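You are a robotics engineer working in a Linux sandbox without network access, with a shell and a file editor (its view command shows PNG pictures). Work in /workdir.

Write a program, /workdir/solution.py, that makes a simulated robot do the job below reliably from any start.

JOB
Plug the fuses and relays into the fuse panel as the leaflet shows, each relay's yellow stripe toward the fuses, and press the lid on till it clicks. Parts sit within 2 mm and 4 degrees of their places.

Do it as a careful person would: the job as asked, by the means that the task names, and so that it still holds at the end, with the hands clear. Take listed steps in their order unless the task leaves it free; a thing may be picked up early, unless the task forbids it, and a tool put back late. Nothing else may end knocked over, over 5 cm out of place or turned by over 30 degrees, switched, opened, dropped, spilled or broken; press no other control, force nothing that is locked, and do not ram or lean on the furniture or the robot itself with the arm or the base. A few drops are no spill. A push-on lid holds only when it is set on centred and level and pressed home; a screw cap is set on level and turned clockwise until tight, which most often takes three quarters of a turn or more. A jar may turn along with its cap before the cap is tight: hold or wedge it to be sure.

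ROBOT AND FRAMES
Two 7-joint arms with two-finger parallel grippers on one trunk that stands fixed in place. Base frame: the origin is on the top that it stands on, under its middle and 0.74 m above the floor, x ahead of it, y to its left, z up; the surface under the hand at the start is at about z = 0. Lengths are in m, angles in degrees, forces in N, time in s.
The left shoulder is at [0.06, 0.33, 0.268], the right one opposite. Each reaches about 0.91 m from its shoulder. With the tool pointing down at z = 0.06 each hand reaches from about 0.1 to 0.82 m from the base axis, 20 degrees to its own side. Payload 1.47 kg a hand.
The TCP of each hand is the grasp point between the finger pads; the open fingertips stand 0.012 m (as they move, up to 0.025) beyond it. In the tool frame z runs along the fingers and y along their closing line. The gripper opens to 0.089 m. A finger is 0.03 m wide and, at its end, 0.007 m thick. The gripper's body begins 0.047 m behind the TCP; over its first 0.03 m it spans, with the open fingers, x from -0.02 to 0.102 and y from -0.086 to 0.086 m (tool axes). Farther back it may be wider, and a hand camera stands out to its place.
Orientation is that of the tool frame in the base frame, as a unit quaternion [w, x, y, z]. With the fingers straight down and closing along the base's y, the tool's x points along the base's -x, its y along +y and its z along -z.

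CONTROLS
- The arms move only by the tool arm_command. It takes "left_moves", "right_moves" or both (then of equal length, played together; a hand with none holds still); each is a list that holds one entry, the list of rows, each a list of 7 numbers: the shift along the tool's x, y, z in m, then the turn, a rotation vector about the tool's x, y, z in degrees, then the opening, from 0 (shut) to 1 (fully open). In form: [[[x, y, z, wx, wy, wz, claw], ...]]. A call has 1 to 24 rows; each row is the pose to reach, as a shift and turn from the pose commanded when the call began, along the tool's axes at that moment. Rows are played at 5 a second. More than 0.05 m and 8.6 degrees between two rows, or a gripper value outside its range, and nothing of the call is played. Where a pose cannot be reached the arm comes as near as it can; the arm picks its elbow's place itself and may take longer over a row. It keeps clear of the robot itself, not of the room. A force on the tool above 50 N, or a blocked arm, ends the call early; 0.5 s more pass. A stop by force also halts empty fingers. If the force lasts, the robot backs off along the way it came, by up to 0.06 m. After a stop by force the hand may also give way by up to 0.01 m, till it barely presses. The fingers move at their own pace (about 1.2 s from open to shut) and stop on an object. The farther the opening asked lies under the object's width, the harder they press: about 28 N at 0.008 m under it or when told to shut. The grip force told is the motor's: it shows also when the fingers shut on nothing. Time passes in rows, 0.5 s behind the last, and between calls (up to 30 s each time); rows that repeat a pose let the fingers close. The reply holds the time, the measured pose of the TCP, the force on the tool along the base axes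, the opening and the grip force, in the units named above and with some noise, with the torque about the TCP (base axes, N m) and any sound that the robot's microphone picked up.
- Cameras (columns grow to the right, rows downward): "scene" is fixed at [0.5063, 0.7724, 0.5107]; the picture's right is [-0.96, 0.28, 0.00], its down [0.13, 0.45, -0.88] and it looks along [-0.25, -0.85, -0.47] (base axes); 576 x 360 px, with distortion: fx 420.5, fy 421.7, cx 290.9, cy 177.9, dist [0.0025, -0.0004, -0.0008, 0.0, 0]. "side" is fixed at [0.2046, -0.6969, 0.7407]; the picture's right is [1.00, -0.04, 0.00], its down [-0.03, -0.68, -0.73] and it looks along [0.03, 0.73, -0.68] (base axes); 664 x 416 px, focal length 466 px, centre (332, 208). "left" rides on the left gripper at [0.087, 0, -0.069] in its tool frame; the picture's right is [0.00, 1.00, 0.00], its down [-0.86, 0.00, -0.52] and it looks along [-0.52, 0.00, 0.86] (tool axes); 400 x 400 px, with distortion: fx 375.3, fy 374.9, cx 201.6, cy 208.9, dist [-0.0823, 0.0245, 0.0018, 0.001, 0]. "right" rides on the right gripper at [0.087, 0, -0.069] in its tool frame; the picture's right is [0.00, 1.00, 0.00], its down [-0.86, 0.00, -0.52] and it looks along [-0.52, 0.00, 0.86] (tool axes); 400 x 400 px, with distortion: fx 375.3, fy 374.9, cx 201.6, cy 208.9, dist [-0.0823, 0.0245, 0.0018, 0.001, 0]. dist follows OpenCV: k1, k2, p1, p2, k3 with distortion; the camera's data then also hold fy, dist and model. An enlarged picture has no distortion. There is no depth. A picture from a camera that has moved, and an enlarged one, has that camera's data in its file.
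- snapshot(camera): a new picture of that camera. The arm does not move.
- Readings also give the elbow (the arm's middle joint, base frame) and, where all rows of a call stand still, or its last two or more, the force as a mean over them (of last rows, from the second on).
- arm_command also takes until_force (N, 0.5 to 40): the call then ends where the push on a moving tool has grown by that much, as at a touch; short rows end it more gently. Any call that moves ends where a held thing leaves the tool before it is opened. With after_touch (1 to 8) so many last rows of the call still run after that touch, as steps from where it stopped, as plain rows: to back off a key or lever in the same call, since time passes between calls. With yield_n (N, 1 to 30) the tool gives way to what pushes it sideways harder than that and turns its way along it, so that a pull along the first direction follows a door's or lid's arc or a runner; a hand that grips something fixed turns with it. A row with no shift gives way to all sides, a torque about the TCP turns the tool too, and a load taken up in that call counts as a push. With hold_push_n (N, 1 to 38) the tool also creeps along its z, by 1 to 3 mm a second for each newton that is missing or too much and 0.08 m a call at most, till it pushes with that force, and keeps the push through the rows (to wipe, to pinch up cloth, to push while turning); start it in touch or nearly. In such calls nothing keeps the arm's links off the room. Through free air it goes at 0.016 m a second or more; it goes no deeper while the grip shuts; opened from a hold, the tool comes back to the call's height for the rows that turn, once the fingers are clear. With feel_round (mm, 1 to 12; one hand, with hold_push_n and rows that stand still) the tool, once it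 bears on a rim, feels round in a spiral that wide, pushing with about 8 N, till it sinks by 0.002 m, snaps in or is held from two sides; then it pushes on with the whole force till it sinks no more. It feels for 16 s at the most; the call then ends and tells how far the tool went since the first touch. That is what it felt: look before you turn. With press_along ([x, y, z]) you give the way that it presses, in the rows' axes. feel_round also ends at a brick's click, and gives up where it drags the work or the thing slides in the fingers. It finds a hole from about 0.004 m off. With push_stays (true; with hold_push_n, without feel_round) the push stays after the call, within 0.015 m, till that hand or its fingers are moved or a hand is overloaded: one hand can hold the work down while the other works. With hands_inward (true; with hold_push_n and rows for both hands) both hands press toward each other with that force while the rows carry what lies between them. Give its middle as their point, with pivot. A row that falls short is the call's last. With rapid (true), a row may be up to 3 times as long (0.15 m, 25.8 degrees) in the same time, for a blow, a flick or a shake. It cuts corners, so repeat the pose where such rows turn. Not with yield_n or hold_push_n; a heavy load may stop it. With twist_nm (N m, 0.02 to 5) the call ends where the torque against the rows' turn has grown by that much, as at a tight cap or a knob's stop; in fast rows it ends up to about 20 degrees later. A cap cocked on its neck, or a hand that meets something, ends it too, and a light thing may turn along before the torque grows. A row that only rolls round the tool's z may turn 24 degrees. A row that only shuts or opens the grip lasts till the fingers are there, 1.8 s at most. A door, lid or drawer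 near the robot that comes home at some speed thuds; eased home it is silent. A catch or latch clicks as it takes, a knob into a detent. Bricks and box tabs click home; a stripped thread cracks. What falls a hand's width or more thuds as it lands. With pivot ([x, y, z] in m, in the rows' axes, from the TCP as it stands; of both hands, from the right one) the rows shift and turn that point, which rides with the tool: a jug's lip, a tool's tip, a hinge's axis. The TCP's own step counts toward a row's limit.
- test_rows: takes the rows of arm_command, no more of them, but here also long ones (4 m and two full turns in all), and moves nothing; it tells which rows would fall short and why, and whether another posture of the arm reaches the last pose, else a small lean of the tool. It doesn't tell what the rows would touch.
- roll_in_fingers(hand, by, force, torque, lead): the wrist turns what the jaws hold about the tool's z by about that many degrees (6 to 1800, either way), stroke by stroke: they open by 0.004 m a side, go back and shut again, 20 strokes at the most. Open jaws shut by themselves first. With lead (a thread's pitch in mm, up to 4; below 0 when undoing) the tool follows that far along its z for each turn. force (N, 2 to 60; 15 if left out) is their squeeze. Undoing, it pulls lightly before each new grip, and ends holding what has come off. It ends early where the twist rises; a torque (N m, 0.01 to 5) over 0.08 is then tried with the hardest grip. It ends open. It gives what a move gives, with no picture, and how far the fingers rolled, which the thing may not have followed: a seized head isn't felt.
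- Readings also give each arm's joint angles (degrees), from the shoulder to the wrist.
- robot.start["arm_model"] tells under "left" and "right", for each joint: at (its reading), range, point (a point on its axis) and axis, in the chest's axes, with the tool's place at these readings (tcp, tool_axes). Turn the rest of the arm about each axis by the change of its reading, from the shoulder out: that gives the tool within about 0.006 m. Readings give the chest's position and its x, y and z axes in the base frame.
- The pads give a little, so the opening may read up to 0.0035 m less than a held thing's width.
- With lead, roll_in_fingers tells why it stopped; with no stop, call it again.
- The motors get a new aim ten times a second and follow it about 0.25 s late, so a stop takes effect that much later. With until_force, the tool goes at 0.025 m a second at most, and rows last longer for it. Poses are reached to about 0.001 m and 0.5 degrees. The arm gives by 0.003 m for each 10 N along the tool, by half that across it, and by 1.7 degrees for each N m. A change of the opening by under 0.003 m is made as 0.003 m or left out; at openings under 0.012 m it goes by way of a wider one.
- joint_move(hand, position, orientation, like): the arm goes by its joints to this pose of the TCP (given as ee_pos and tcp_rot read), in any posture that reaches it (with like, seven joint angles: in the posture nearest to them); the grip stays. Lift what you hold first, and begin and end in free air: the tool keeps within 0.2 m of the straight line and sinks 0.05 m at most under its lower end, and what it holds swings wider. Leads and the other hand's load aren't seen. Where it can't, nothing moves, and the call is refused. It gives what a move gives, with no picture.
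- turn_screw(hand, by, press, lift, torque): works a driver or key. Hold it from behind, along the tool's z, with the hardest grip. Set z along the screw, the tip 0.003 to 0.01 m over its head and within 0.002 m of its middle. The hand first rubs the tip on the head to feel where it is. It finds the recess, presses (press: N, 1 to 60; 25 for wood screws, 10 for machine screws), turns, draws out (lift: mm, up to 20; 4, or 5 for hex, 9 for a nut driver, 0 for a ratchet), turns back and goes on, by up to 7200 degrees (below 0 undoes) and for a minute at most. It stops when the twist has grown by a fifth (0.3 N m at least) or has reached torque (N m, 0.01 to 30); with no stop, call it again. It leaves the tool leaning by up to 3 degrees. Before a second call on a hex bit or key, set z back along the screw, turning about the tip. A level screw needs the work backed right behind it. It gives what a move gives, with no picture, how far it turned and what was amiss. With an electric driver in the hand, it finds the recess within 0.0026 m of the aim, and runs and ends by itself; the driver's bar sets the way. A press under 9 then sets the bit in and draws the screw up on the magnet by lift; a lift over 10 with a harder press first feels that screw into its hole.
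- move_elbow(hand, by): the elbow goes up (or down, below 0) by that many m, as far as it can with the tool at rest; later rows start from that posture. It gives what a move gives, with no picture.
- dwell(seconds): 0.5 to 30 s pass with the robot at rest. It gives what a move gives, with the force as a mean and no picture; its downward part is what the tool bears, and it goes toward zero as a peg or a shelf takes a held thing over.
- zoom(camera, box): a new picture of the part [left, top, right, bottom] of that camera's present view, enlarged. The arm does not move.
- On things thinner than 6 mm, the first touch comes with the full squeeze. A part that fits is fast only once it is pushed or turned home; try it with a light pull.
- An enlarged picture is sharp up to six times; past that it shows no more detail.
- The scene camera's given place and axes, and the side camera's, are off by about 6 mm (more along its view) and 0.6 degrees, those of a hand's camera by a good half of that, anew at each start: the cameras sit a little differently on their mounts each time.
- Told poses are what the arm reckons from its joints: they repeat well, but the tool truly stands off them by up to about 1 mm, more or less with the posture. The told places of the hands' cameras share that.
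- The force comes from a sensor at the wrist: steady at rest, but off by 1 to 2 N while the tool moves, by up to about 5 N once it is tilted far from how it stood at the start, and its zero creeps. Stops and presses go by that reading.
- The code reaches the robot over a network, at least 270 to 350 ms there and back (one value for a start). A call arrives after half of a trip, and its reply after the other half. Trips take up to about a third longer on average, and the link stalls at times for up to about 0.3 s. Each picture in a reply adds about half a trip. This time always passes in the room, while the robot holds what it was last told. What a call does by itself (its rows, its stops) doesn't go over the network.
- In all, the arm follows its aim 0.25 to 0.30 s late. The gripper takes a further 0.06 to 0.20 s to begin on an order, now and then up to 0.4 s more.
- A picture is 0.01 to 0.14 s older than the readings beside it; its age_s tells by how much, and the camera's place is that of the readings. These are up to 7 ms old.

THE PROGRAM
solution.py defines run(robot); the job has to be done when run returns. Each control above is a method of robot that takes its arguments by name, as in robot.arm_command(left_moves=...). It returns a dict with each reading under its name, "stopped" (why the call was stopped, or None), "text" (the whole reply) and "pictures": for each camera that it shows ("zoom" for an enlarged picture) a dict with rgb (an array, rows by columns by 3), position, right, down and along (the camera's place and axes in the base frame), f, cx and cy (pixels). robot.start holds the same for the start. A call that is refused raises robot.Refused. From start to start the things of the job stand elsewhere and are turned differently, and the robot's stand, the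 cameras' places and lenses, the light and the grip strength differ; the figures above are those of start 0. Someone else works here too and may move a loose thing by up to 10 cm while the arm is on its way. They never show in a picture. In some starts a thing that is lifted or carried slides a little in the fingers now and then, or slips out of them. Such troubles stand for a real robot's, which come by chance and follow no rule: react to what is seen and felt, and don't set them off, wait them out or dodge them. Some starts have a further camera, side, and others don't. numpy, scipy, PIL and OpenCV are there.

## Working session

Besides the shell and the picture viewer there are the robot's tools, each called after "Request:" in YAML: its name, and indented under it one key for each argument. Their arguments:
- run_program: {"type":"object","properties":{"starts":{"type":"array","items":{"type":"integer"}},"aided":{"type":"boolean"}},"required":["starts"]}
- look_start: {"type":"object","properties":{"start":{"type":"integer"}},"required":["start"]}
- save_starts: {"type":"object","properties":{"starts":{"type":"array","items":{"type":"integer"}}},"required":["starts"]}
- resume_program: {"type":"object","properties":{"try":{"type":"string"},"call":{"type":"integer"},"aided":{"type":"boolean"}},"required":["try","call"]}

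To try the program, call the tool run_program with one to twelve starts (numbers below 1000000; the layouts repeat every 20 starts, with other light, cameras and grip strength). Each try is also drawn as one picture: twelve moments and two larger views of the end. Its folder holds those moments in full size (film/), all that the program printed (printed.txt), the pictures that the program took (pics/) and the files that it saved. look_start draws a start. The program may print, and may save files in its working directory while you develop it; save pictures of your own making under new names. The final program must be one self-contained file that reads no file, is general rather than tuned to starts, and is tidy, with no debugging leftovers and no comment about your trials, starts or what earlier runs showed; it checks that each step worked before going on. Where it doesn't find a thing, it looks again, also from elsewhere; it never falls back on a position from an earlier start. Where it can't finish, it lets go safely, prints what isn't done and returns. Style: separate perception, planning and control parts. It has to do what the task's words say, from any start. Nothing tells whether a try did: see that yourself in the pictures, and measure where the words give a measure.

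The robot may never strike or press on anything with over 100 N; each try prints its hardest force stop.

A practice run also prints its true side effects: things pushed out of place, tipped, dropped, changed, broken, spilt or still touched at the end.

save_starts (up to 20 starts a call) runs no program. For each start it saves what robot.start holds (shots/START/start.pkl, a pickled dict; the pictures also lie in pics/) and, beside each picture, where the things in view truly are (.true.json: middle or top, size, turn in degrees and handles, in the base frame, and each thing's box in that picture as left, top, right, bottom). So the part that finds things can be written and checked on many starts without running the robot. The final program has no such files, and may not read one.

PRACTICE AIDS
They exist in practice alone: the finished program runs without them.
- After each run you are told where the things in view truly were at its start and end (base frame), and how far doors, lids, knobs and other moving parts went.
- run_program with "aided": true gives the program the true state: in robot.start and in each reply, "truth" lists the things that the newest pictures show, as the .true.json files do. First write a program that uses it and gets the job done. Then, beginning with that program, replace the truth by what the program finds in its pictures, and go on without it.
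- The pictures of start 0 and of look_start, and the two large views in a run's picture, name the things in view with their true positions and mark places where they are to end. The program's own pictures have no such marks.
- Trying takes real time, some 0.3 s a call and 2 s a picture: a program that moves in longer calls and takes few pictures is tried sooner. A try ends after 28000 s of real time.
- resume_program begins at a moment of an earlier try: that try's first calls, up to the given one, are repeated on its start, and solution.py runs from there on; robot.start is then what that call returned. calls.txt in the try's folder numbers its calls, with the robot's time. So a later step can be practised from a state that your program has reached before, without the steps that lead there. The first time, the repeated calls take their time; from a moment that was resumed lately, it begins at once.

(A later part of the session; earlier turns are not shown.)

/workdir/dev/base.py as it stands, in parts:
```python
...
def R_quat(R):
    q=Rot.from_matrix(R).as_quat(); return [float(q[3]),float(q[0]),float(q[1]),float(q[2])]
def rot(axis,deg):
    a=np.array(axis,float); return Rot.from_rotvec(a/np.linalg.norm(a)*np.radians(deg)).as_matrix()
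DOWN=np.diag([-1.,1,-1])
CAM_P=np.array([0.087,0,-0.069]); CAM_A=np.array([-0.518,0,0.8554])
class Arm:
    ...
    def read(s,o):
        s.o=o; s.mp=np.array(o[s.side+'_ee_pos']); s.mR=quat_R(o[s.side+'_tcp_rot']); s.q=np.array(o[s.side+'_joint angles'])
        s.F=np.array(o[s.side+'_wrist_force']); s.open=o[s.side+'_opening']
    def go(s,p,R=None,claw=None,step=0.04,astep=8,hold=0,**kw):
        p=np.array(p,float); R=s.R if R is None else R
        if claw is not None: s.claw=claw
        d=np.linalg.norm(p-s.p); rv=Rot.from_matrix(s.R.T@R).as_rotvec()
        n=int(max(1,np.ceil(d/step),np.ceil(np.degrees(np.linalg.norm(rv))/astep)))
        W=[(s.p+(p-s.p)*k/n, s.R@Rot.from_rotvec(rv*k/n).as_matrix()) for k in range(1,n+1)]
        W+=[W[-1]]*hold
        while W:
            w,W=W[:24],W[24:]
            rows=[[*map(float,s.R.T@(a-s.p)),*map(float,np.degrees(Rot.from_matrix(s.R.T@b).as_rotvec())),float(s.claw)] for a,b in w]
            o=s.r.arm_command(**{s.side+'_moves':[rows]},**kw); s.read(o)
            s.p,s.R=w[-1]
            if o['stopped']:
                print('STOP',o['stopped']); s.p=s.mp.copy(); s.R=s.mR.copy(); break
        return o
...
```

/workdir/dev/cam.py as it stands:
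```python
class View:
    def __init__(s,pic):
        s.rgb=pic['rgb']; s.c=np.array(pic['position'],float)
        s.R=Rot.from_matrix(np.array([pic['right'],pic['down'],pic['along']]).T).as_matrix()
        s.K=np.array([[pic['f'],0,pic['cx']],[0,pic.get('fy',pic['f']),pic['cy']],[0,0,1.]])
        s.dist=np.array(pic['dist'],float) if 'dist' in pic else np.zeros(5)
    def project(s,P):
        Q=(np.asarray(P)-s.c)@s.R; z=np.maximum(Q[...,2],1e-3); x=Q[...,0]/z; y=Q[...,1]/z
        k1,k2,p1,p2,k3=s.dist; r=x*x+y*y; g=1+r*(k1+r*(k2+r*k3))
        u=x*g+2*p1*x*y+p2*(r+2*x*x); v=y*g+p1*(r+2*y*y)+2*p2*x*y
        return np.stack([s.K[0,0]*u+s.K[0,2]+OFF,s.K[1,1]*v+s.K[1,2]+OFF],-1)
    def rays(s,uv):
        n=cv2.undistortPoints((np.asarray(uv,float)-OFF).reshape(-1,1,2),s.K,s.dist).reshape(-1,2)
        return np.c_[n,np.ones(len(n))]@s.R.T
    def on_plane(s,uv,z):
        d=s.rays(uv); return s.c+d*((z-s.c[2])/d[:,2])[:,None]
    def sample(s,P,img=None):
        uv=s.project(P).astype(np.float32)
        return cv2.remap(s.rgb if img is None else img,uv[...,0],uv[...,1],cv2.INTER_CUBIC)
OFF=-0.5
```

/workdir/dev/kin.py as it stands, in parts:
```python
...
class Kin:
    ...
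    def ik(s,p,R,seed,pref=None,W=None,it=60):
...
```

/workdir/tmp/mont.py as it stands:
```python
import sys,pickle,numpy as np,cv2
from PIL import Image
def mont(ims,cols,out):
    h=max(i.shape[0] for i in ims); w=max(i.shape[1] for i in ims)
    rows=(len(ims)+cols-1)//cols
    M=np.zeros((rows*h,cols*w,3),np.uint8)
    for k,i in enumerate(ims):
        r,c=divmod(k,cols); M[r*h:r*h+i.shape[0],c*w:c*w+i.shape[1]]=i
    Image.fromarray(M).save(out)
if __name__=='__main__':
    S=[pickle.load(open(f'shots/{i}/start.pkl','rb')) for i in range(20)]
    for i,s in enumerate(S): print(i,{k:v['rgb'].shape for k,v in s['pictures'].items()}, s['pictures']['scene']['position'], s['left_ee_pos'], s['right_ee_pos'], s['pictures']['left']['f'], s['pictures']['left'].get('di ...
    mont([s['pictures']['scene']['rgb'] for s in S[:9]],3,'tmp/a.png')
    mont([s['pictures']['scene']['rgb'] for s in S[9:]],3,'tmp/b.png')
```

View /workdir/tmp/a.png

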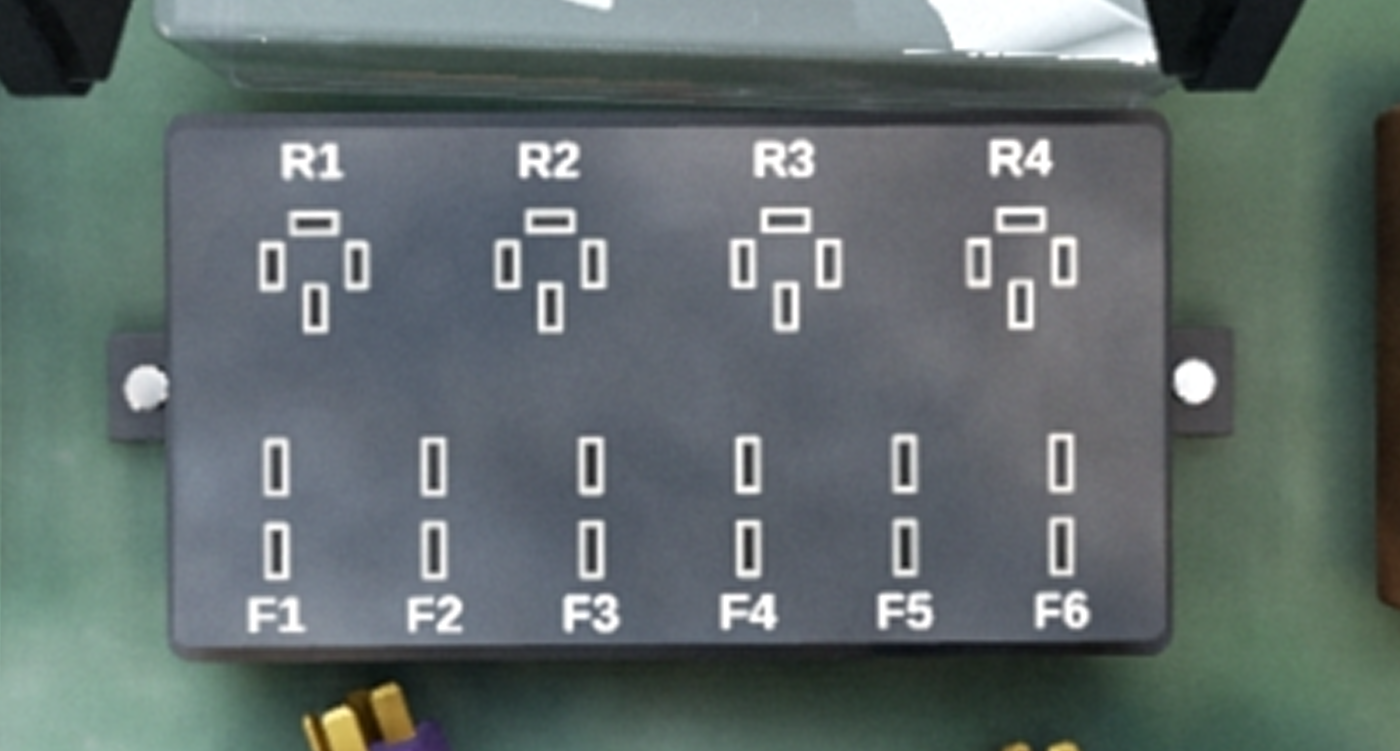

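```bash
cd /workdir; cat > dev/pan.py <<'E'
from scipy.optimize import least_squares
FX,RX=-0.0235,0.023
def slots(FX=FX,RX=RX,a=0.008,b=0.008):
    S=[]
    for k in range(6):
        for d in(-a,a): S.append((FX+d,0.075-0.03*k,0.0103,0.0039))
    for k in range(4):
        y=0.0675-0.045*k
        S+=[(RX-b,y,0.0087,0.0039),(RX,y+b,0.0087,0.0039),(RX,y-b,0.0087,0.0039),(RX+b,y,0.0039,0.0087)]
    return np.array(S)
def match_slots(v,R,t,S,search=0.002,s=0.0002):
    g=cv2.cvtColor(v.rgb,cv2.COLOR_RGB2GRAY).astype(np.float32)
    out=[]
    for k,(x,y,a,b) in enumerate(S):
        nx,ny,m=int((a/2+.0014)/s),int((b/2+.0014)/s),int(search/s)
        X,Y=np.meshgrid(np.arange(-nx,nx+1)*s,np.arange(-ny,ny+1)*s,indexing='ij')
        d=np.maximum(abs(X)-a/2,abs(Y)-b/2); T=np.exp(-(d/0.0006)**2).astype(np.float32)
        X,Y=np.meshgrid(np.arange(-nx-m,nx+m+1)*s+x,np.arange(-ny-m,ny+m+1)*s+y,indexing='ij')
        P=np.stack([X,Y,0*X],-1)@R.T+t
        uv=v.project(P[[nx//4+m,-nx//4-m-1]][:,[m,-m-1]])
        if uv.min()<1 or uv.max()>398: continue
        C=cv2.matchTemplate(v.sample(P,g),T,cv2.TM_CCOEFF_NORMED)
        i,j=np.unravel_index(C.argmax(),C.shape)
        if C[i,j]<0.5 or min(i,j)==0 or max(i,j)==2*m: continue
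        di=(C[i-1,j]-C[i+1,j])/(2*(C[i-1,j]-2*C[i,j]+C[i+1,j])); dj=(C[i,j-1]-C[i,j+1])/(2*(C[i,j-1]-2*C[i,j]+C[i,j+1]))
        out.append((k,*v.project(R@[x+(i+di-m)*s,y+(j+dj-m)*s,0]+t),C[i,j]))
    return np.array(out)
E
cat > tmp/t.py <<'E'
exec(open('dev/base.py').read()); exec(open('dev/cam.py').read()); exec(open('dev/pan.py').read())
np.set_printoptions(precision=2,suppress=True,linewidth=170)
L=pickle.load(open('runs/005_start0/log.pkl','rb'))
P=[l for l in L if l[0] in('panel','panelz')]
S=slots(); R0=rot([0,0,1],0.3); t0=np.array([0.3132,-0.0438,0.0416])
obs=[]
def pose(x): return Rot.from_rotvec(x[3:6]).as_matrix()@R0,t0+x[:3]
for l in P:
    v=View(l[2]); x=np.zeros(6)
    if l[0]=='panelz': x=last.copy()
    else:
        best=None
        for dx in(-.006,0,.006):
          for dy in(-.006,0,.006):
            m=match_slots(v,R0,t0+[dx,dy,0],S,0.004,0.0004)
            if len(m) and(best is None or m[:,3].sum()>best[:,3].sum()): best=m
        k=best[:,0].astype(int); x[:2]=np.median(v.on_plane(best[:,1:3],t0[2])-(np.c_[S[k,:2],0*k]@R0.T+t0),0)[:2]
    for se in(0.003,0.001):
        m=match_slots(v,*pose(x),S,se); k=m[:,0].astype(int)
        def f(x):
            R,t=pose(x); return (v.project(np.c_[S[k,:2],0*k]@R.T+t)-m[:,1:3]).ravel()
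        r=least_squares(f,x,loss='soft_l1',f_scale=0.3,x_scale=[1e-3]*3+[1e-2]*3); x=r.x
    last=x
    print(l[0],l[1],len(k),x[:3]*1000,np.degrees(x[3:]),round(r.fun.std(),2),round(m[:,3].mean(),2))
    obs.append((l,v,k,m[:,1:3]))
pickle.dump([(l,k,uv) for l,v,k,uv in obs],open('tmp/obs.pkl','wb'))
for side in('left','right'):
  for free in (0,1):
    O=[o for o in obs if o[0][1]==side]
    def f(x):
        S=slots(FX,RX+x[12],0.008+x[13],0.008+x[14])*(1+free*x[15]); R,t=pose(x); res=[]
        for l,v0,k,uv in O:
            v=View(l[2]); v.c=v.c+v.R@x[6:9]; v.R=v.R@Rot.from_rotvec(x[9:12]).as_matrix()
            res.append((v.project(np.c_[S[k,:2],0*k]@R.T+t)-uv).ravel()*375/v.K[0,0])
        return np.concatenate(res)
    r=least_squares(f,np.zeros(16),x_scale=[1e-3]*3+[1e-2]*3+[1e-3]*3+[1e-2]*3+[1e-3]*3+[1e-2]); x=r.x
    print(side,(t0+x[:3])*1000,np.degrees(x[3:6]),'cam',x[6:9]*1000,np.degrees(x[9:12]),x[12:]*1000,r.fun.std())
E
python3 tmp/t.py
```

```text
panel right 28 [ 0.05 -0.21  0.04] [ 0.41 -0.17  0.01] 0.14 0.84
panelz right 19 [ 0.06 -0.15  0.13] [ 0.48 -0.53  0.03] 0.23 0.81
panel right 28 [-3.11 -0.17  1.45] [ 0.08 -0.2   0.08] 0.13 0.68
panelz right 19 [-3.17 -0.19  1.45] [ 0.16 -0.23  0.11] 0.21 0.68
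panel right 28 [-8.33 -2.72  1.57] [ 0.29 -0.05  0.09] 0.11 0.83
panelz right 23 [-8.32 -2.72  1.61] [ 0.23 -0.05  0.08] 0.22 0.81
panel right 28 [ 1.5  -3.99  1.32] [-0.1  -0.12  0.08] 0.11 0.73
panelz right 22 [ 1.51 -4.1   1.07] [-0.15 -0.12  0.08] 0.21 0.71
panel right 28 [-9.4  -3.68  0.95] [0.32 0.01 0.05] 0.14 0.83
panelz right 19 [-9.37 -3.67  0.93] [ 0.34 -0.02  0.06] 0.24 0.82
panel right 28 [ 1.67 -8.31  0.71] [-0.12 -0.3   0.06] 0.12 0.83
panelz right 19 [ 1.63 -8.34  0.67] [-0.22 -0.18  0.06] 0.24 0.82
panel right 4 [ 3.45 -3.23  1.85] [-0.05  1.42  0.13] 0.04 0.8
panelz right 2 [ 3.4  -3.23  1.92] [-0.03  1.42  0.16] 0.0 0.8
panel right 28 [-2.06 -0.59 -0.72] [ 0.12 -0.18  0.09] 0.15 0.72
panelz right 14 [-2.   -0.54 -0.62] [ 0.09 -0.15  0.09] 0.29 0.63
panel right 28 [-4.54 -0.31  2.06] [ 0.03 -0.27  0.1 ] 0.1 0.63
panelz right 21 [-4.54 -0.39  2.04] [-0.   -0.23  0.07] 0.19 0.65
panel left 28 [ 0.41 -5.89 -0.79] [ 0.52 -0.63 -0.71] 0.13 0.83
panelz left 18 [ 0.04 -6.03 -0.86] [ 0.55 -0.22 -0.33] 0.22 0.82
panel left 28 [-2.28 -6.06 -0.13] [ 0.53 -0.31 -0.1 ] 0.11 0.69
panelz left 18 [-2.22 -6.15 -0.09] [ 0.47 -0.33 -0.08] 0.21 0.7
panel left 28 [-2.91 -6.22  0.25] [ 0.55  0.14 -0.1 ] 0.11 0.82
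panelz left 22 [-2.89 -6.27  0.28] [ 0.54  0.21 -0.11] 0.22 0.82
panel left 28 [-1.97 -6.51 -0.01] [-0.03 -0.62 -0.09] 0.11 0.74
panelz left 22 [-1.88 -6.62 -0.25] [-0.09 -0.61 -0.09] 0.2 0.76
panel left 28 [-3.09 -5.42  0.22] [ 0.28  0.46 -0.23] 0.13 0.83
panelz left 20 [-3.05 -5.45  0.04] [ 0.31  0.45 -0.22] 0.23 0.82
panel left 28 [-1.88 -8.11 -0.23] [-0.31 -0.71 -0.21] 0.13 0.82
panelz left 20 [-1.92 -8.1  -0.41] [-0.29 -0.55 -0.22] 0.24 0.83
panel left 28 [-2.63 -7.58  0.2 ] [-0.48  0.26 -0.07] 0.12 0.83
panelz left 17 [-2.6  -7.49  0.18] [-0.49  0.27 -0.09] 0.22 0.82
panel left 28 [-1.56 -6.36 -1.85] [ 0.49 -0.41 -0.09] 0.15 0.72
panelz left 12 [-1.69 -6.44 -1.66] [ 0.49 -0.27 -0.08] 0.28 0.67
panel left 27 [-3.8  -5.97  0.64] [ 0.43 -0.34  0.01] 0.12 0.63
panelz left 22 [-3.68 -6.03  0.52] [ 0.41 -0.36 -0.  ] 0.19 0.66
left [310.73 -50.53  36.79] [-0.03  0.04  0.19] cam [ 0.61 -1.27  3.57] [ 0.32 -0.3  -0.53] [0.01 0.02 0.14 0.  ] 0.2892117051046872
left [310.61 -50.53  36.95] [-0.03 -0.06  0.16] cam [ 0.7  -1.45 -3.77] [ 0.29 -0.31 -0.5 ] [-0.04  0.02  0.14 31.05] 0.1821933656943061
right [309.54 -49.3   36.8 ] [ 0.4   0.77 -1.04] cam [-4.29 -2.32  4.11] [ 0.33 -0.2   1.12] [0.31 0.03 0.   0.  ] 1.4320805356517041
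right [309.39 -49.29  36.98] [ 0.39  0.66 -0.95] cam [-4.44 -2.53 -3.62] [ 0.3  -0.2   1.02] [ 0.25  0.03 -0.01 33.12] 1.4090446159869137
```

```bash
cd /workdir; cat > tmp/t2.py <<'E'
exec(open('dev/base.py').read()); exec(open('dev/cam.py').read()); exec(open('dev/pan.py').read())
np.set_printoptions(precision=2,suppress=True,linewidth=170)
obs=pickle.load(open('tmp/obs.pkl','rb')); R0=rot([0,0,1],0.3); t0=np.array([0.3132,-0.0438,0.0416])
def pose(x): return Rot.from_rotvec(x[3:6]).as_matrix()@R0,t0+x[:3]
for side in('left','right'):
  for OFF in (-0.5,0):
   for ff in (0,1):
    O=[o for i,o in enumerate(obs) if o[0][1]==side and len(o[1])>8 and i!=18]
    def f(x,sep=False):
        S=slots(FX,RX+x[12],0.008+x[13],0.008+x[14])*(1+x[15]); R,t=pose(x); res=[]
        for l,k,uv in O:
            v=View(l[2]); v.c=v.c+v.R@x[6:9]; v.R=v.R@Rot.from_rotvec(x[9:12]).as_matrix(); v.K[0,0]*=1+ff*x[16]; v.K[1,1]*=1+ff*x[16]
            res.append((v.project(np.c_[S[k,:2],0*k]@R.T+t)-uv)*375/v.K[0,0])
        return res if sep else np.concatenate(res).ravel()
    r=least_squares(f,np.zeros(17),x_scale=[1e-3]*3+[1e-2]*3+[1e-3]*3+[1e-2]*3+[1e-3]*3+[1e-2]*2); x=r.x
    print(side,OFF,(t0+x[:3])*1000,np.degrees(x[3:6]),'cam',x[6:9]*1000,np.degrees(x[9:12]),x[12:]*1000,r.fun.std())
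  print(np.array([r.mean(0) for r in f(x,True)]).T)
E
python3 tmp/t2.py
```

```text
left -0.5 [310.59 -50.56  37.23] [-0.01 -0.06  0.23] cam [ 0.52 -1.34 -3.99] [ 0.28 -0.27 -0.53] [-0.04  0.02  0.14 30.91  0.  ] 0.12198296595477436
left -0.5 [310.6  -50.55  37.22] [-0.01 -0.06  0.23] cam [ 0.52 -1.35 -3.99] [ 0.28 -0.27 -0.53] [-0.03  0.03  0.14 28.66  2.25] 0.12176742624661072
left 0 [310.59 -50.55  37.14] [-0.01 -0.06  0.19] cam [ 0.58 -1.32 -3.88] [ 0.24 -0.22 -0.49] [-0.03  0.02  0.14 30.74  0.  ] 0.15551109153650342
left 0 [310.6  -50.55  37.13] [-0.   -0.06  0.19] cam [ 0.57 -1.33 -3.87] [ 0.23 -0.22 -0.49] [-0.03  0.02  0.14 28.55  2.18] 0.15535108128065958
[[-0.2   0.05 -0.04  0.13 -0.05  0.22 -0.09  0.18 -0.01  0.15 -0.03 -0.22 -0.32 -0.   -0.08  0.09 -0.09]
 [-0.07  0.18 -0.17 -0.08 -0.32  0.24 -0.01  0.08 -0.05  0.1  -0.06  0.06 -0.14  0.05 -0.17  0.11 -0.12]]
right -0.5 [309.27 -49.7   37.25] [ 0.14  0.   -0.3 ] cam [-4.85 -2.86 -4.08] [ 0.24 -0.2   0.34] [-0.05  0.02  0.14 34.21  0.  ] 0.15823726572896618
right -0.5 [309.24 -49.7   37.29] [ 0.14 -0.01 -0.3 ] cam [-4.87 -2.85 -4.11] [ 0.24 -0.2   0.34] [-0.05  0.02  0.14 39.08 -4.75] 0.15748691416507077
right 0 [309.26 -49.7   37.25] [ 0.13  0.01 -0.33] cam [-4.84 -2.83 -4.05] [ 0.18 -0.14  0.37] [-0.04  0.02  0.14 34.    0.  ] 0.1965747971945955
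right 0 [309.24 -49.7   37.3 ] [ 0.13 -0.   -0.33] cam [-4.86 -2.83 -4.09] [ 0.19 -0.14  0.37] [-0.05  0.02  0.14 38.74 -4.63] 0.19599960090715496
[[-0.13 -0.47 -0.14 -0.35  0.19 -0.04  0.17 -0.02  0.11 -0.1   0.25  0.07  0.11 -0.21  0.16  0.02]
 [-0.02 -0.3   0.19  0.02  0.28 -0.01 -0.04 -0.21  0.22 -0.02  0.16 -0.09  0.13 -0.32 -0.08 -0.32]]
```

```bash
cd /workdir; cat > dev/util.py <<'E'
np.set_printoptions(precision=4,suppress=True,linewidth=150)
def jm(A,K,p,R,seed=None):
    pref=np.array([0,0,0,100,0,80,0.]); W=np.array([0,0,1,0,.3,0,0])
    seed=np.array([40,0,0,110,0,80,-140.]) if seed is None else seed
    q,e=K.ik(np.array(p),R,seed,pref,W)
    o=A.r.joint_move(hand=A.side,position=[float(v) for v in p],orientation=R_quat(R),like=[float(v) for v in q])
    A.read(o); A.p=np.array(p,float); A.R=R
    print('jm',A.side,np.round(q),np.round(A.q),A.mp-A.p,o['stopped'])
def campose(target,R,dist):
    return np.array(target)-R@CAM_A*dist-R@CAM_P
LOG=[]
def shot(robot,A,tag,box=None,cam=None):
    cam=cam or A.side
    o=robot.snapshot(camera=cam) if box is None else robot.zoom(camera=cam,box=[int(b) for b in box])
    pic=list(o['pictures'].values())[0]
    LOG.append((tag,cam,pic,{k:v for k,v in o.items() if k not in('pictures','text')}))
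    pickle.dump(LOG,open('log.pkl','wb'))
    return pic
def far(robot,tag,cam,P,half=40):
    uv=View(robot.start['pictures'][cam]).project(np.array(P)); shot(robot,None,tag,[uv[0]-half,uv[1]-half,uv[0]+half,uv[1]+half],cam)
KNOWN=('time_s','left','right','chest')
def st(A,tag=''):
    o=A.o
    print(tag,A.side,o['time_s'],'err',np.round((A.mp-A.p)*1000,1),'z',A.mp[2],'F',A.F,'T',o[A.side+'_torque'],'open',A.open,o[A.side+'_finger_force'],o['stopped'],[l for l in o['text'].split('\n') if not l.startswith(KNOWN)])
def grip(A,w):
    o=A.go(A.p,claw=min(1,w/0.089)); return o
def frame(x,z): x=np.array(x,float); z=np.array(z,float); return np.c_[x,np.cross(z,x),z]
E
cat > dev/e4.py <<'E'
def run(robot):
    L=Arm(robot,'left'); Rr=Arm(robot,'right'); K={s:Kin(robot.start,s) for s in('left','right')}
    jm(Rr,K['right'],[0.3,-0.25,0.25],DOWN)
    c=np.array([0.362,0.309,0]); d=rot([0,0,1],-51)@[1,0,0]
    R=frame(d,[0,0,-1]); p=c+d*0.0105+[0,0,0.026]
    jm(L,K['left'],p+[0,0,0.1],R); grip(L,0.04)
    L.go(p+[0,0,0.012]); shot(robot,L,'pre')
    L.go(p-[0,0,0.005],until_force=4); st(L,'touch')
    L.go(L.mp+[0,0,0.001]); st(L)
    grip(L,0); st(L,'grip'); shot(robot,L,'grip'); far(robot,'grip','scene',p)
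    L.go(L.p+[0,0,0.15]); st(L,'lift')
    H=np.array([0.27,0,0.18]); s=np.sqrt(.5)
    RA=frame([0,s,-s],[0,-s,-s]); oA=np.array([-0.006,0,0.0215])
    jm(L,K['left'],H-RA@oA,RA); shot(robot,L,'A')
    RB=frame([-1,0,0],RA[:,0]); pB=H-RB[:,2]*0.0355
    jm(Rr,K['right'],pB-RB[:,2]*0.06,RB); grip(Rr,0.022); shot(robot,Rr,'B0')
    Rr.go(pB-RB[:,2]*0.02); st(Rr); shot(robot,Rr,'B1'); shot(robot,L,'A1')
    Rr.go(pB,until_force=5); st(Rr); st(L); shot(robot,Rr,'B2'); shot(robot,L,'A2');far(robot,'ho','scene',H); far(robot,'ho','side',H)
    grip(Rr,0); st(Rr,'both'); L.read(Rr.o); st(L)
    grip(L,0.045); st(L); L.go(L.p-RA[:,2]*0.06); shot(robot,L,'A3'); shot(robot,Rr,'B3')
    L.go(L.p+[0,0.15,0.05])
    Rp=rot([0,0,1],0.0); tp=np.array([0.3093,-0.0497,0.0372])
    sock=tp+Rp@[-0.0243,0.0775-3*0.031,0]
    Rr.go(sock+[0,0,0.1],Rp@DOWN); print(Rr.q)
    Rr.go(sock+[0,0,0.0355+0.0127+0.003],hold=2); st(Rr); shot(robot,Rr,'I0'); shot(robot,Rr,'I0',[130,140,270,280])
    for k in range(20):
        Rr.go(Rr.p-[0,0,0.001],hold=2); st(Rr,k)
        if abs(Rr.F[2])>35: break
    shot(robot,Rr,'I1',[130,140,270,280])
E
cat dev/base.py dev/kin.py dev/cam.py dev/util.py dev/e4.py > solution.py; cat > tmp/ml.py <<'E'
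import pickle,sys,cv2,glob
sys.path.insert(0,'/workdir/tmp')
from mont import mont
# ml.py rundir cols scale [tags...]
L=pickle.load(open(sys.argv[1]+'/log.pkl','rb')); sc=float(sys.argv[3]); tags=sys.argv[4:]
ims=[]
for l in L:
    if tags and not any(l[0].startswith(t) for t in tags): continue
    im=l[2]['rgb']; f=400*sc/max(im.shape[:2]); im=cv2.resize(im,None,fx=f,fy=f,interpolation=cv2.INTER_CUBIC); cv2.putText(im,l[0]+' '+l[1],(3,14),0,0.5,(255,0,255),1); ims.append(im)
mont(ims,int(sys.argv[2]),'/workdir/tmp/a.png')
E
```

```text
(no output)
```

Request:
run_program:
  starts: [0]
  aided: true

```text
start 0: the program ran to its end; ended at 75 s after 55 calls; force stops 0; side effects: fb fuse is still touched; picture: runs/006_start0/film.png
truly, at the start (base frame, m): maxi fuse middle [0.472, 0.114, 0.004], turned -44.0 degrees; maxi fuse middle [0.456, 0.228, 0.004], turned -180.0 degrees; maxi fuse middle [0.362, 0.309, 0.004], turned -51.0 degrees; maxi fuse middle [0.089, 0.062, 0.004], turned 164.0 degrees; maxi fuse middle [0.196, 0.205, 0.004], turned 136.0 degrees; maxi fuse middle [0.4, 0.105, 0.004], turned 137.0 degrees; plug-in relay middle [0.173, -0.29, 0.014], turned -91.0 degrees; plug-in relay middle [0.457, -0.324, 0.014], turned -85.0 degrees; plug-in relay middle [0.225, 0.014, 0.014], turned 19.0 degrees; plug-in relay middle [0.212, -0.131, 0.014], turned 17.0 degrees; fuse panel lid middle [0.428, -0.055, 0.031], turned -92.0 degrees; fuse leaflet middle [0.639, -0.127, 0.133], turned -87.0 degrees
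truly, at the end (base frame, m): maxi fuse middle [0.472, 0.114, 0.004], turned -44.0 degrees; maxi fuse middle [0.456, 0.228, 0.004], turned -180.0 degrees; maxi fuse middle [0.286, -0.065, 0.045], turned 90.0 degrees; maxi fuse middle [0.089, 0.062, 0.004], turned 164.0 degrees; maxi fuse middle [0.196, 0.205, 0.004], turned 136.0 degrees; maxi fuse middle [0.4, 0.105, 0.004], turned 137.0 degrees; plug-in relay middle [0.173, -0.29, 0.014], turned -91.0 degrees; plug-in relay middle [0.457, -0.324, 0.014], turned -85.0 degrees; plug-in relay middle [0.225, 0.014, 0.014], turned 19.0 degrees; plug-in relay middle [0.212, -0.131, 0.014], turned 17.0 degrees; fuse panel lid middle [0.428, -0.055, 0.031], turned -92.0 degrees; fuse leaflet middle [0.639, -0.127, 0.133], turned -87.0 degrees
 err [-0.2 -0.2 -0.4] z 0.1906 F [ 1.3 -0.3 -0.4] T [0.06, 0.11, -0.17] open 0.0293 27.6 None []
 left 34.4 err [-0.3 -0.2 -0.4] z 0.1906 F [ 1.   0.4 -0.2] T [-0.07, 0.1, -0.09] open 0.0452 0.0 None []
[  47.6  -16.1    1.9  149.8    0.5   46.1 -130.8]
 right 42.4 err [-0.5 -0.7 -0.1] z 0.0883 F [0.1 0.  0.1] T [-0.01, 0.01, 0.01] open 0.0087 27.8 None []
0 right 45.0 err [ 0.1 -0.3  0. ] z 0.0874 F [ 0.1 -0.1  0.2] T [0.0, 0.01, 0.0] open 0.0087 28.3 None []
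1 right 46.5 err [-0.2  0.1  0. ] z 0.0864 F [0.  0.1 0.1] T [-0.02, 0.01, 0.01] open 0.0087 27.4 None []
2 right 48.0 err [ 0.1  0.  -0.3] z 0.0851 F [ 0.1 -0.2  0.1] T [0.02, 0.02, 0.01] open 0.0087 27.7 None []
3 right 49.6 err [-0.1 -0.1 -0.3] z 0.0841 F [ 0.2 -0.1  0.1] T [0.02, 0.02, 0.01] open 0.0087 27.6 None []
4 right 51.1 err [0.3 0.  0.1] z 0.0835 F [0.8 0.1 1.1] T [0.0, 0.01, 0.0] open 0.0087 27.5 None []
5 right 52.6 err [ 0.6 -0.2  0.6] z 0.083 F [ 1.7 -0.7  2. ] T [-0.03, -0.02, 0.01] open 0.0087 27.6 None []
6 right 54.2 err [ 0.7 -0.1  1.4] z 0.0828 F [ 2.5 -2.3  4.5] T [-0.08, -0.04, 0.02] open 0.0087 27.7 None []
7 right 55.7 err [0.8 0.  2.2] z 0.0826 F [ 2.5 -2.3  4.8] T [-0.1, -0.04, 0.02] open 0.0087 28.0 None []
8 right 57.2 err [ 1.  -0.1  2.9] z 0.0823 F [ 2.5 -2.7  6.2] T [-0.13, -0.05, 0.02] open 0.0087 27.8 None []
9 right 58.7 err [1.3 0.1 2.3] z 0.0807 F [ 1.9 -2.9  6.9] T [-0.13, -0.04, 0.02] open 0.0087 28.4 None []
10 right 60.2 err [1.3 0.2 3.2] z 0.0806 F [ 1.4 -3.   7.7] T [-0.16, -0.03, 0.02] open 0.0087 27.7 None []
11 right 61.8 err [1.2 0.1 2.4] z 0.0788 F [ 1.9 -2.8  6.1] T [-0.14, -0.03, 0.04] open 0.0087 28.0 None []
12 right 63.3 err [1.2 0.1 3.1] z 0.0785 F [ 1.4 -3.2  7.6] T [-0.16, -0.01, 0.05] open 0.0087 28.1 None []
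13 right 65.0 err [1.4 0.1 3.6] z 0.078 F [ 0.7 -3.9  9.6] T [-0.2, 0.01, 0.04] open 0.0087 28.2 None []
14 right 66.7 err [1.5 0.1 4.1] z 0.0775 F [ 0.  -4.9 12. ] T [-0.21, 0.04, 0.04] open 0.0087 27.7 None []
15 right 68.2 err [1.4 0.  5.1] z 0.0775 F [ 0.  -3.8 12.1] T [-0.15, 0.05, 0.04] open 0.0087 27.8 None []
16 right 69.7 err [1.4 0.4 6. ] z 0.0774 F [-0.9 -5.5 14.6] T [-0.27, 0.06, 0.04] open 0.0087 27.7 None []
17 right 71.3 err [1.4 0.3 6.7] z 0.0771 F [-1.2 -5.2 16.6] T [-0.22, 0.11, 0.04] open 0.0087 28.4 None []
18 right 72.8 err [1.4 0.5 7.1] z 0.0765 F [-1.8 -5.7 18.4] T [-0.26, 0.12, 0.03] open 0.0087 27.7 None []
19 right 74.3 err [1.4 0.5 8.1] z 0.0765 F [-2.2 -5.9 19.4] T [-0.26, 0.15, 0.03] open 0.0087 27.8 None []
```

```bash
cd /workdir; R=$(ls -d runs/* | tail -1); head -32 $R/printed.txt; python3 tmp/ml.py $R 5 0.95
```

```text
jm right [  19.  -46.   -0.  151.   -0.   75. -161.] [  19.  -46.   -0.  151.   -0.   75. -162.] [-0.0003 -0.0005  0.0001] None
jm left [  5. -22.  -0. 157.  -0.  45. -46.] [  6. -23.  -1. 157.  -0.  45. -45.] [-0.0003  0.0007 -0.0007] None
STOP stopped in row 1 (left hand): the force on the tool changed by as much as was asked; the commanded pose now lies on the row's line, as far along as the tool got
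touch left 10.6 err [0. 0. 0.] z 0.0246 F [ 0.  -0.1  0.7] T [-0.01, 0.02, 0.0] open 0.0391 0.1 stopped in row 1 (left hand): the force on the tool changed by as much as was asked; the commanded pose now lies on the row's line, as far along as the tool got ["stopped in row 1 (left hand): the force on the tool changed by as much as was asked; the commanded pose now lies on the row's line, as far along as the tool got"]
 left 11.7 err [-0.4  0.1 -0.1] z 0.0255 F [ 0.3 -0.1 -0.3] T [0.01, 0.05, 0.0] open 0.0397 0.2 None []
grip left 13.4 err [-0.2  0.   0. ] z 0.0256 F [0.2 0.  0.2] T [0.01, 0.02, 0.0] open 0.0293 28.3 None []
lift left 16.1 err [-1.2 -0.5 -0.3] z 0.1753 F [ 0.4 -0.1 -0.4] T [0.02, 0.04, 0.0] open 0.0293 27.9 None []
jm left [ 66. -34. -17. 165.  58.  22.  87.] [ 63. -33. -15. 165.  61.  23.  86.] [-0.0006 -0.0001 -0.0003] None
jm right [  48.  -50.  -13.  166.   40.   41. -169.] [  49.  -50.  -14.  166.   38.   40. -168.] [-0.0002  0.     -0.0003] None
 right 26.6 err [-0.2  0.1 -0.1] z 0.2191 F [ 2.3  0.8 -0.3] T [-0.02, 0.27, 0.26] open 0.0215 0.0 None []
 right 29.3 err [ 0.2 -0.2 -0.2] z 0.2049 F [ 2.4  0.7 -0.4] T [-0.01, 0.27, 0.26] open 0.0215 0.1 None []
 left 20.1 err [-0.6 -0.1 -0.3] z 0.1907 F [ 0.9  0.2 -0.1] T [-0.02, 0.09, -0.09] open 0.0293 28.0 None []
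both right 32.9 err [ 0.2 -0.2 -0. ] z 0.2051 F [ 2.4  1.2 -0.1] T [-0.1, 0.29, 0.31] open 0.0087 27.6 None []
 left 32.9 err [-0.2 -0.2 -0.4] z 0.1906 F [ 1.3 -0.3 -0.4] T [0.06, 0.11, -0.17] open 0.0293 27.6 None []
 left 34.4 err [-0.3 -0.2 -0.4] z 0.1906 F [ 1.   0.4 -0.2] T [-0.07, 0.1, -0.09] open 0.0452 0.0 None []
[  47.6  -16.1    1.9  149.8    0.5   46.1 -130.8]
 right 42.4 err [-0.5 -0.7 -0.1] z 0.0883 F [0.1 0.  0.1] T [-0.01, 0.01, 0.01] open 0.0087 27.8 None []
0 right 45.0 err [ 0.1 -0.3  0. ] z 0.0874 F [ 0.1 -0.1  0.2] T [0.0, 0.01, 0.0] open 0.0087 28.3 None []
1 right 46.5 err [-0.2  0.1  0. ] z 0.0864 F [0.  0.1 0.1] T [-0.02, 0.01, 0.01] open 0.0087 27.4 None []
2 right 48.0 err [ 0.1  0.  -0.3] z 0.0851 F [ 0.1 -0.2  0.1] T [0.02, 0.02, 0.01] open 0.0087 27.7 None []
3 right 49.6 err [-0.1 -0.1 -0.3] z 0.0841 F [ 0.2 -0.1  0.1] T [0.02, 0.02, 0.01] open 0.0087 27.6 None []
4 right 51.1 err [0.3 0.  0.1] z 0.0835 F [0.8 0.1 1.1] T [0.0, 0.01, 0.0] open 0.0087 27.5 None []
5 right 52.6 err [ 0.6 -0.2  0.6] z 0.083 F [ 1.7 -0.7  2. ] T [-0.03, -0.02, 0.01] open 0.0087 27.6 None []
6 right 54.2 err [ 0.7 -0.1  1.4] z 0.0828 F [ 2.5 -2.3  4.5] T [-0.08, -0.04, 0.02] open 0.0087 27.7 None []
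7 right 55.7 err [0.8 0.  2.2] z 0.0826 F [ 2.5 -2.3  4.8] T [-0.1, -0.04, 0.02] open 0.0087 28.0 None []
8 right 57.2 err [ 1.  -0.1  2.9] z 0.0823 F [ 2.5 -2.7  6.2] T [-0.13, -0.05, 0.02] open 0.0087 27.8 None []
9 right 58.7 err [1.3 0.1 2.3] z 0.0807 F [ 1.9 -2.9  6.9] T [-0.13, -0.04, 0.02] open 0.0087 28.4 None []
10 right 60.2 err [1.3 0.2 3.2] z 0.0806 F [ 1.4 -3.   7.7] T [-0.16, -0.03, 0.02] open 0.0087 27.7 None []
11 right 61.8 err [1.2 0.1 2.4] z 0.0788 F [ 1.9 -2.8  6.1] T [-0.14, -0.03, 0.04] open 0.0087 28.0 None []
12 right 63.3 err [1.2 0.1 3.1] z 0.0785 F [ 1.4 -3.2  7.6] T [-0.16, -0.01, 0.05] open 0.0087 28.1 None []
13 right 65.0 err [1.4 0.1 3.6] z 0.078 F [ 0.7 -3.9  9.6] T [-0.2, 0.01, 0.04] open 0.0087 28.2 None []
14 right 66.7 err [1.5 0.1 4.1] z 0.0775 F [ 0.  -4.9 12. ] T [-0.21, 0.04, 0.04] open 0.0087 27.7 None []
```

View /workdir/tmp/a.png

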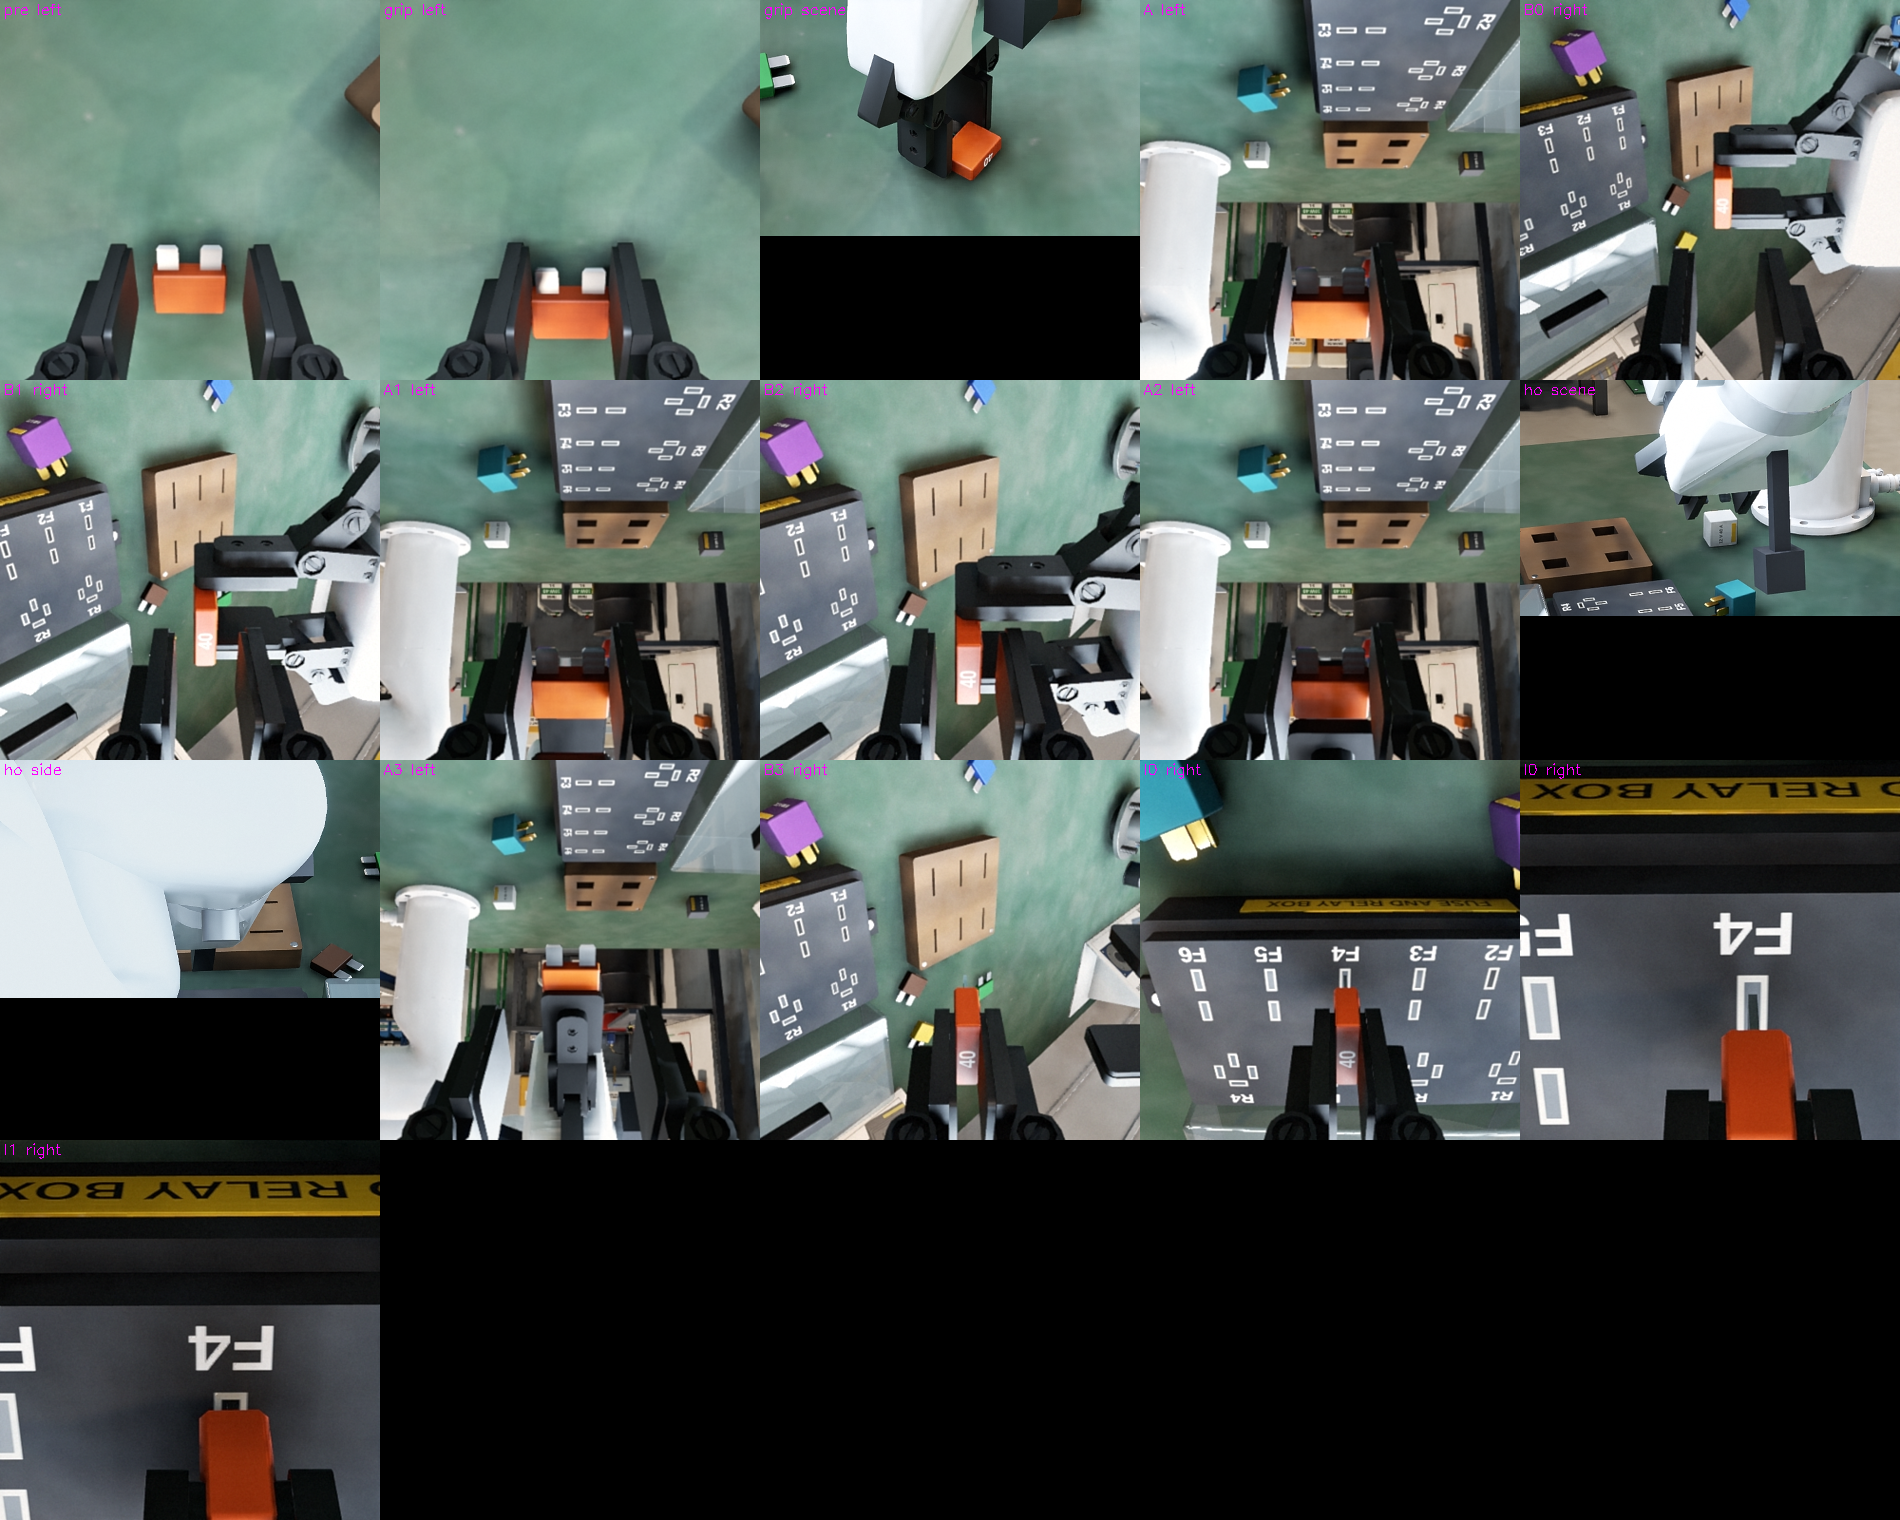

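```bash
cd /workdir; sed -i "s/print('STOP',o\['stopped'\]); //" dev/base.py; python3 - <<'E'
s=open('/workdir/dev/util.py').read()
s=s.replace("o['stopped'],[l for l","[l[:150] for l").replace("    print('jm'","    if 0: print('jm'")
open('/workdir/dev/util.py','w').write(s)
E
cat > dev/e5.py <<'E'
def fetch(robot,A,B,K,c,yaw,kind):
    sg=1 if A.side=='left' else -1
    jm(B,K[B.side],[0.3,-sg*0.25,0.25],DOWN)
    c=np.array([*c,0]); d=rot([0,0,1],yaw)@[1,0,0]
    mid,tz,zc,w=(0.00445,0.0256,0.0045,0.009) if kind=='f' else (0.0065,0.030,0.014,0.028)
    cA=-0.006 if kind=='f' else -0.004
    R=frame(d,[0,0,-1]); p=c+d*(mid-cA)+[0,0,tz]
    jm(A,K[A.side],p+[0,0,0.15],R); grip(A,0.042)
    A.go(p+[0,0,0.012]); A.go(p,until_force=4)
    grip(A,0); st(A,'grip'); shot(robot,A,'grip')
    A.go(A.p+[0,0,0.15])
    H=np.array([0.27,0,0.18]); s=np.sqrt(.5)
    RA=frame([0,sg*s,-s],[0,-sg*s,-s]); oA=np.array([cA,0,tz-zc])
    jm(A,K[A.side],H-RA@oA,RA); shot(robot,A,'A')
    zb=cA+0.0165+0.025
    RB=frame([-1,0,0],RA[:,0]); pB=H-RB[:,2]*zb
    jm(B,K[B.side],pB-RB[:,2]*0.06,RB); grip(B,w+0.014)
    B.go(pB-RB[:,2]*0.025); shot(robot,B,'B1')
    B.go(pB,until_force=5)
    grip(B,0); st(B,'both')
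    grip(A,0.045); A.go(A.p-RA[:,2]*0.07); shot(robot,A,'A3'); shot(robot,B,'B3')
    A.go(A.p+[0,sg*0.15,0.05])
    return zb
def probe(robot,B,sock,R,zb):
    for dx,dy,yaw in ((0,0,0),(1,0,0),(2,0,0),(3,0,0),(-1,0,0),(-2,0,0),(0,1,0),(0,2,0),(0,-1,0),(0,-2,0),(1,0,3),(1,0,6)):
        p=sock+[dx/1e3,dy/1e3,zb+0.0127+0.002]
        B.go(p,rot([0,0,1],yaw)@R); B.go(p-[0,0,0.016],until_force=8,step=0.002)
        print(dx,dy,yaw,'left',round((B.mp[2]-sock[2]-zb)*1000,1),np.round((B.mp-sock)[:2]*1000,1),B.F)
        B.go(np.r_[B.p[:2],p[2]])
def home(robot,B,sock,R,zb):
    p=sock+[0.001,0,zb+0.0127+0.002]
    B.go(p,R); B.go(p-[0,0,0.016],until_force=6,step=0.002)
    for f in (10,15,20,25,30,35):
        B.go(B.p,hold=7,hold_push_n=f,yield_n=2); B.p=B.mp.copy(); st(B,'left %.1f f %d'%((B.mp[2]-sock[2]-zb)*1000,f))
    shot(robot,B,'I1',[130,140,270,280])
    B.go(B.p+[0,0,0.002]); st(B,'pull');B.go(B.p+[0,0,0.002]); st(B,'pull')
    B.go(B.p-[0,0,0.003]); grip(B,B.open+0.008); B.go(B.p+[0,0,0.1]); shot(robot,B,'done')
def run(robot):
    L=Arm(robot,'left'); Rr=Arm(robot,'right'); K={s:Kin(robot.start,s) for s in('left','right')}
    zb=fetch(robot,L,Rr,K,[0.362,0.309],-51,'f')
    sock=np.array([0.3093,-0.0497,0.0372])+[-0.0243,0.0775-3*0.031,0]
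    Rr.go(sock+[0,0,0.1],DOWN); probe(robot,Rr,sock,DOWN,zb); home(robot,Rr,sock,DOWN,zb)
    jm(Rr,K['right'],[0.3,-0.25,0.25],DOWN)
    zb=fetch(robot,Rr,L,K,[0.457,-0.324],-85,'r')
    Rp=rot([0,0,1],0.5); sock=np.array([0.3106,-0.0506,0.0372])+Rp@[0.0237,0.06975-3*0.0465,0]
    L.go(sock+[0,0,0.12],Rp@DOWN); shot(robot,L,'top');  probe(robot,L,sock,Rp@DOWN,zb); home(robot,L,sock,Rp@DOWN,zb)
E
cat dev/base.py dev/kin.py dev/cam.py dev/util.py dev/e5.py > solution.py
```

```text
(no output)
```

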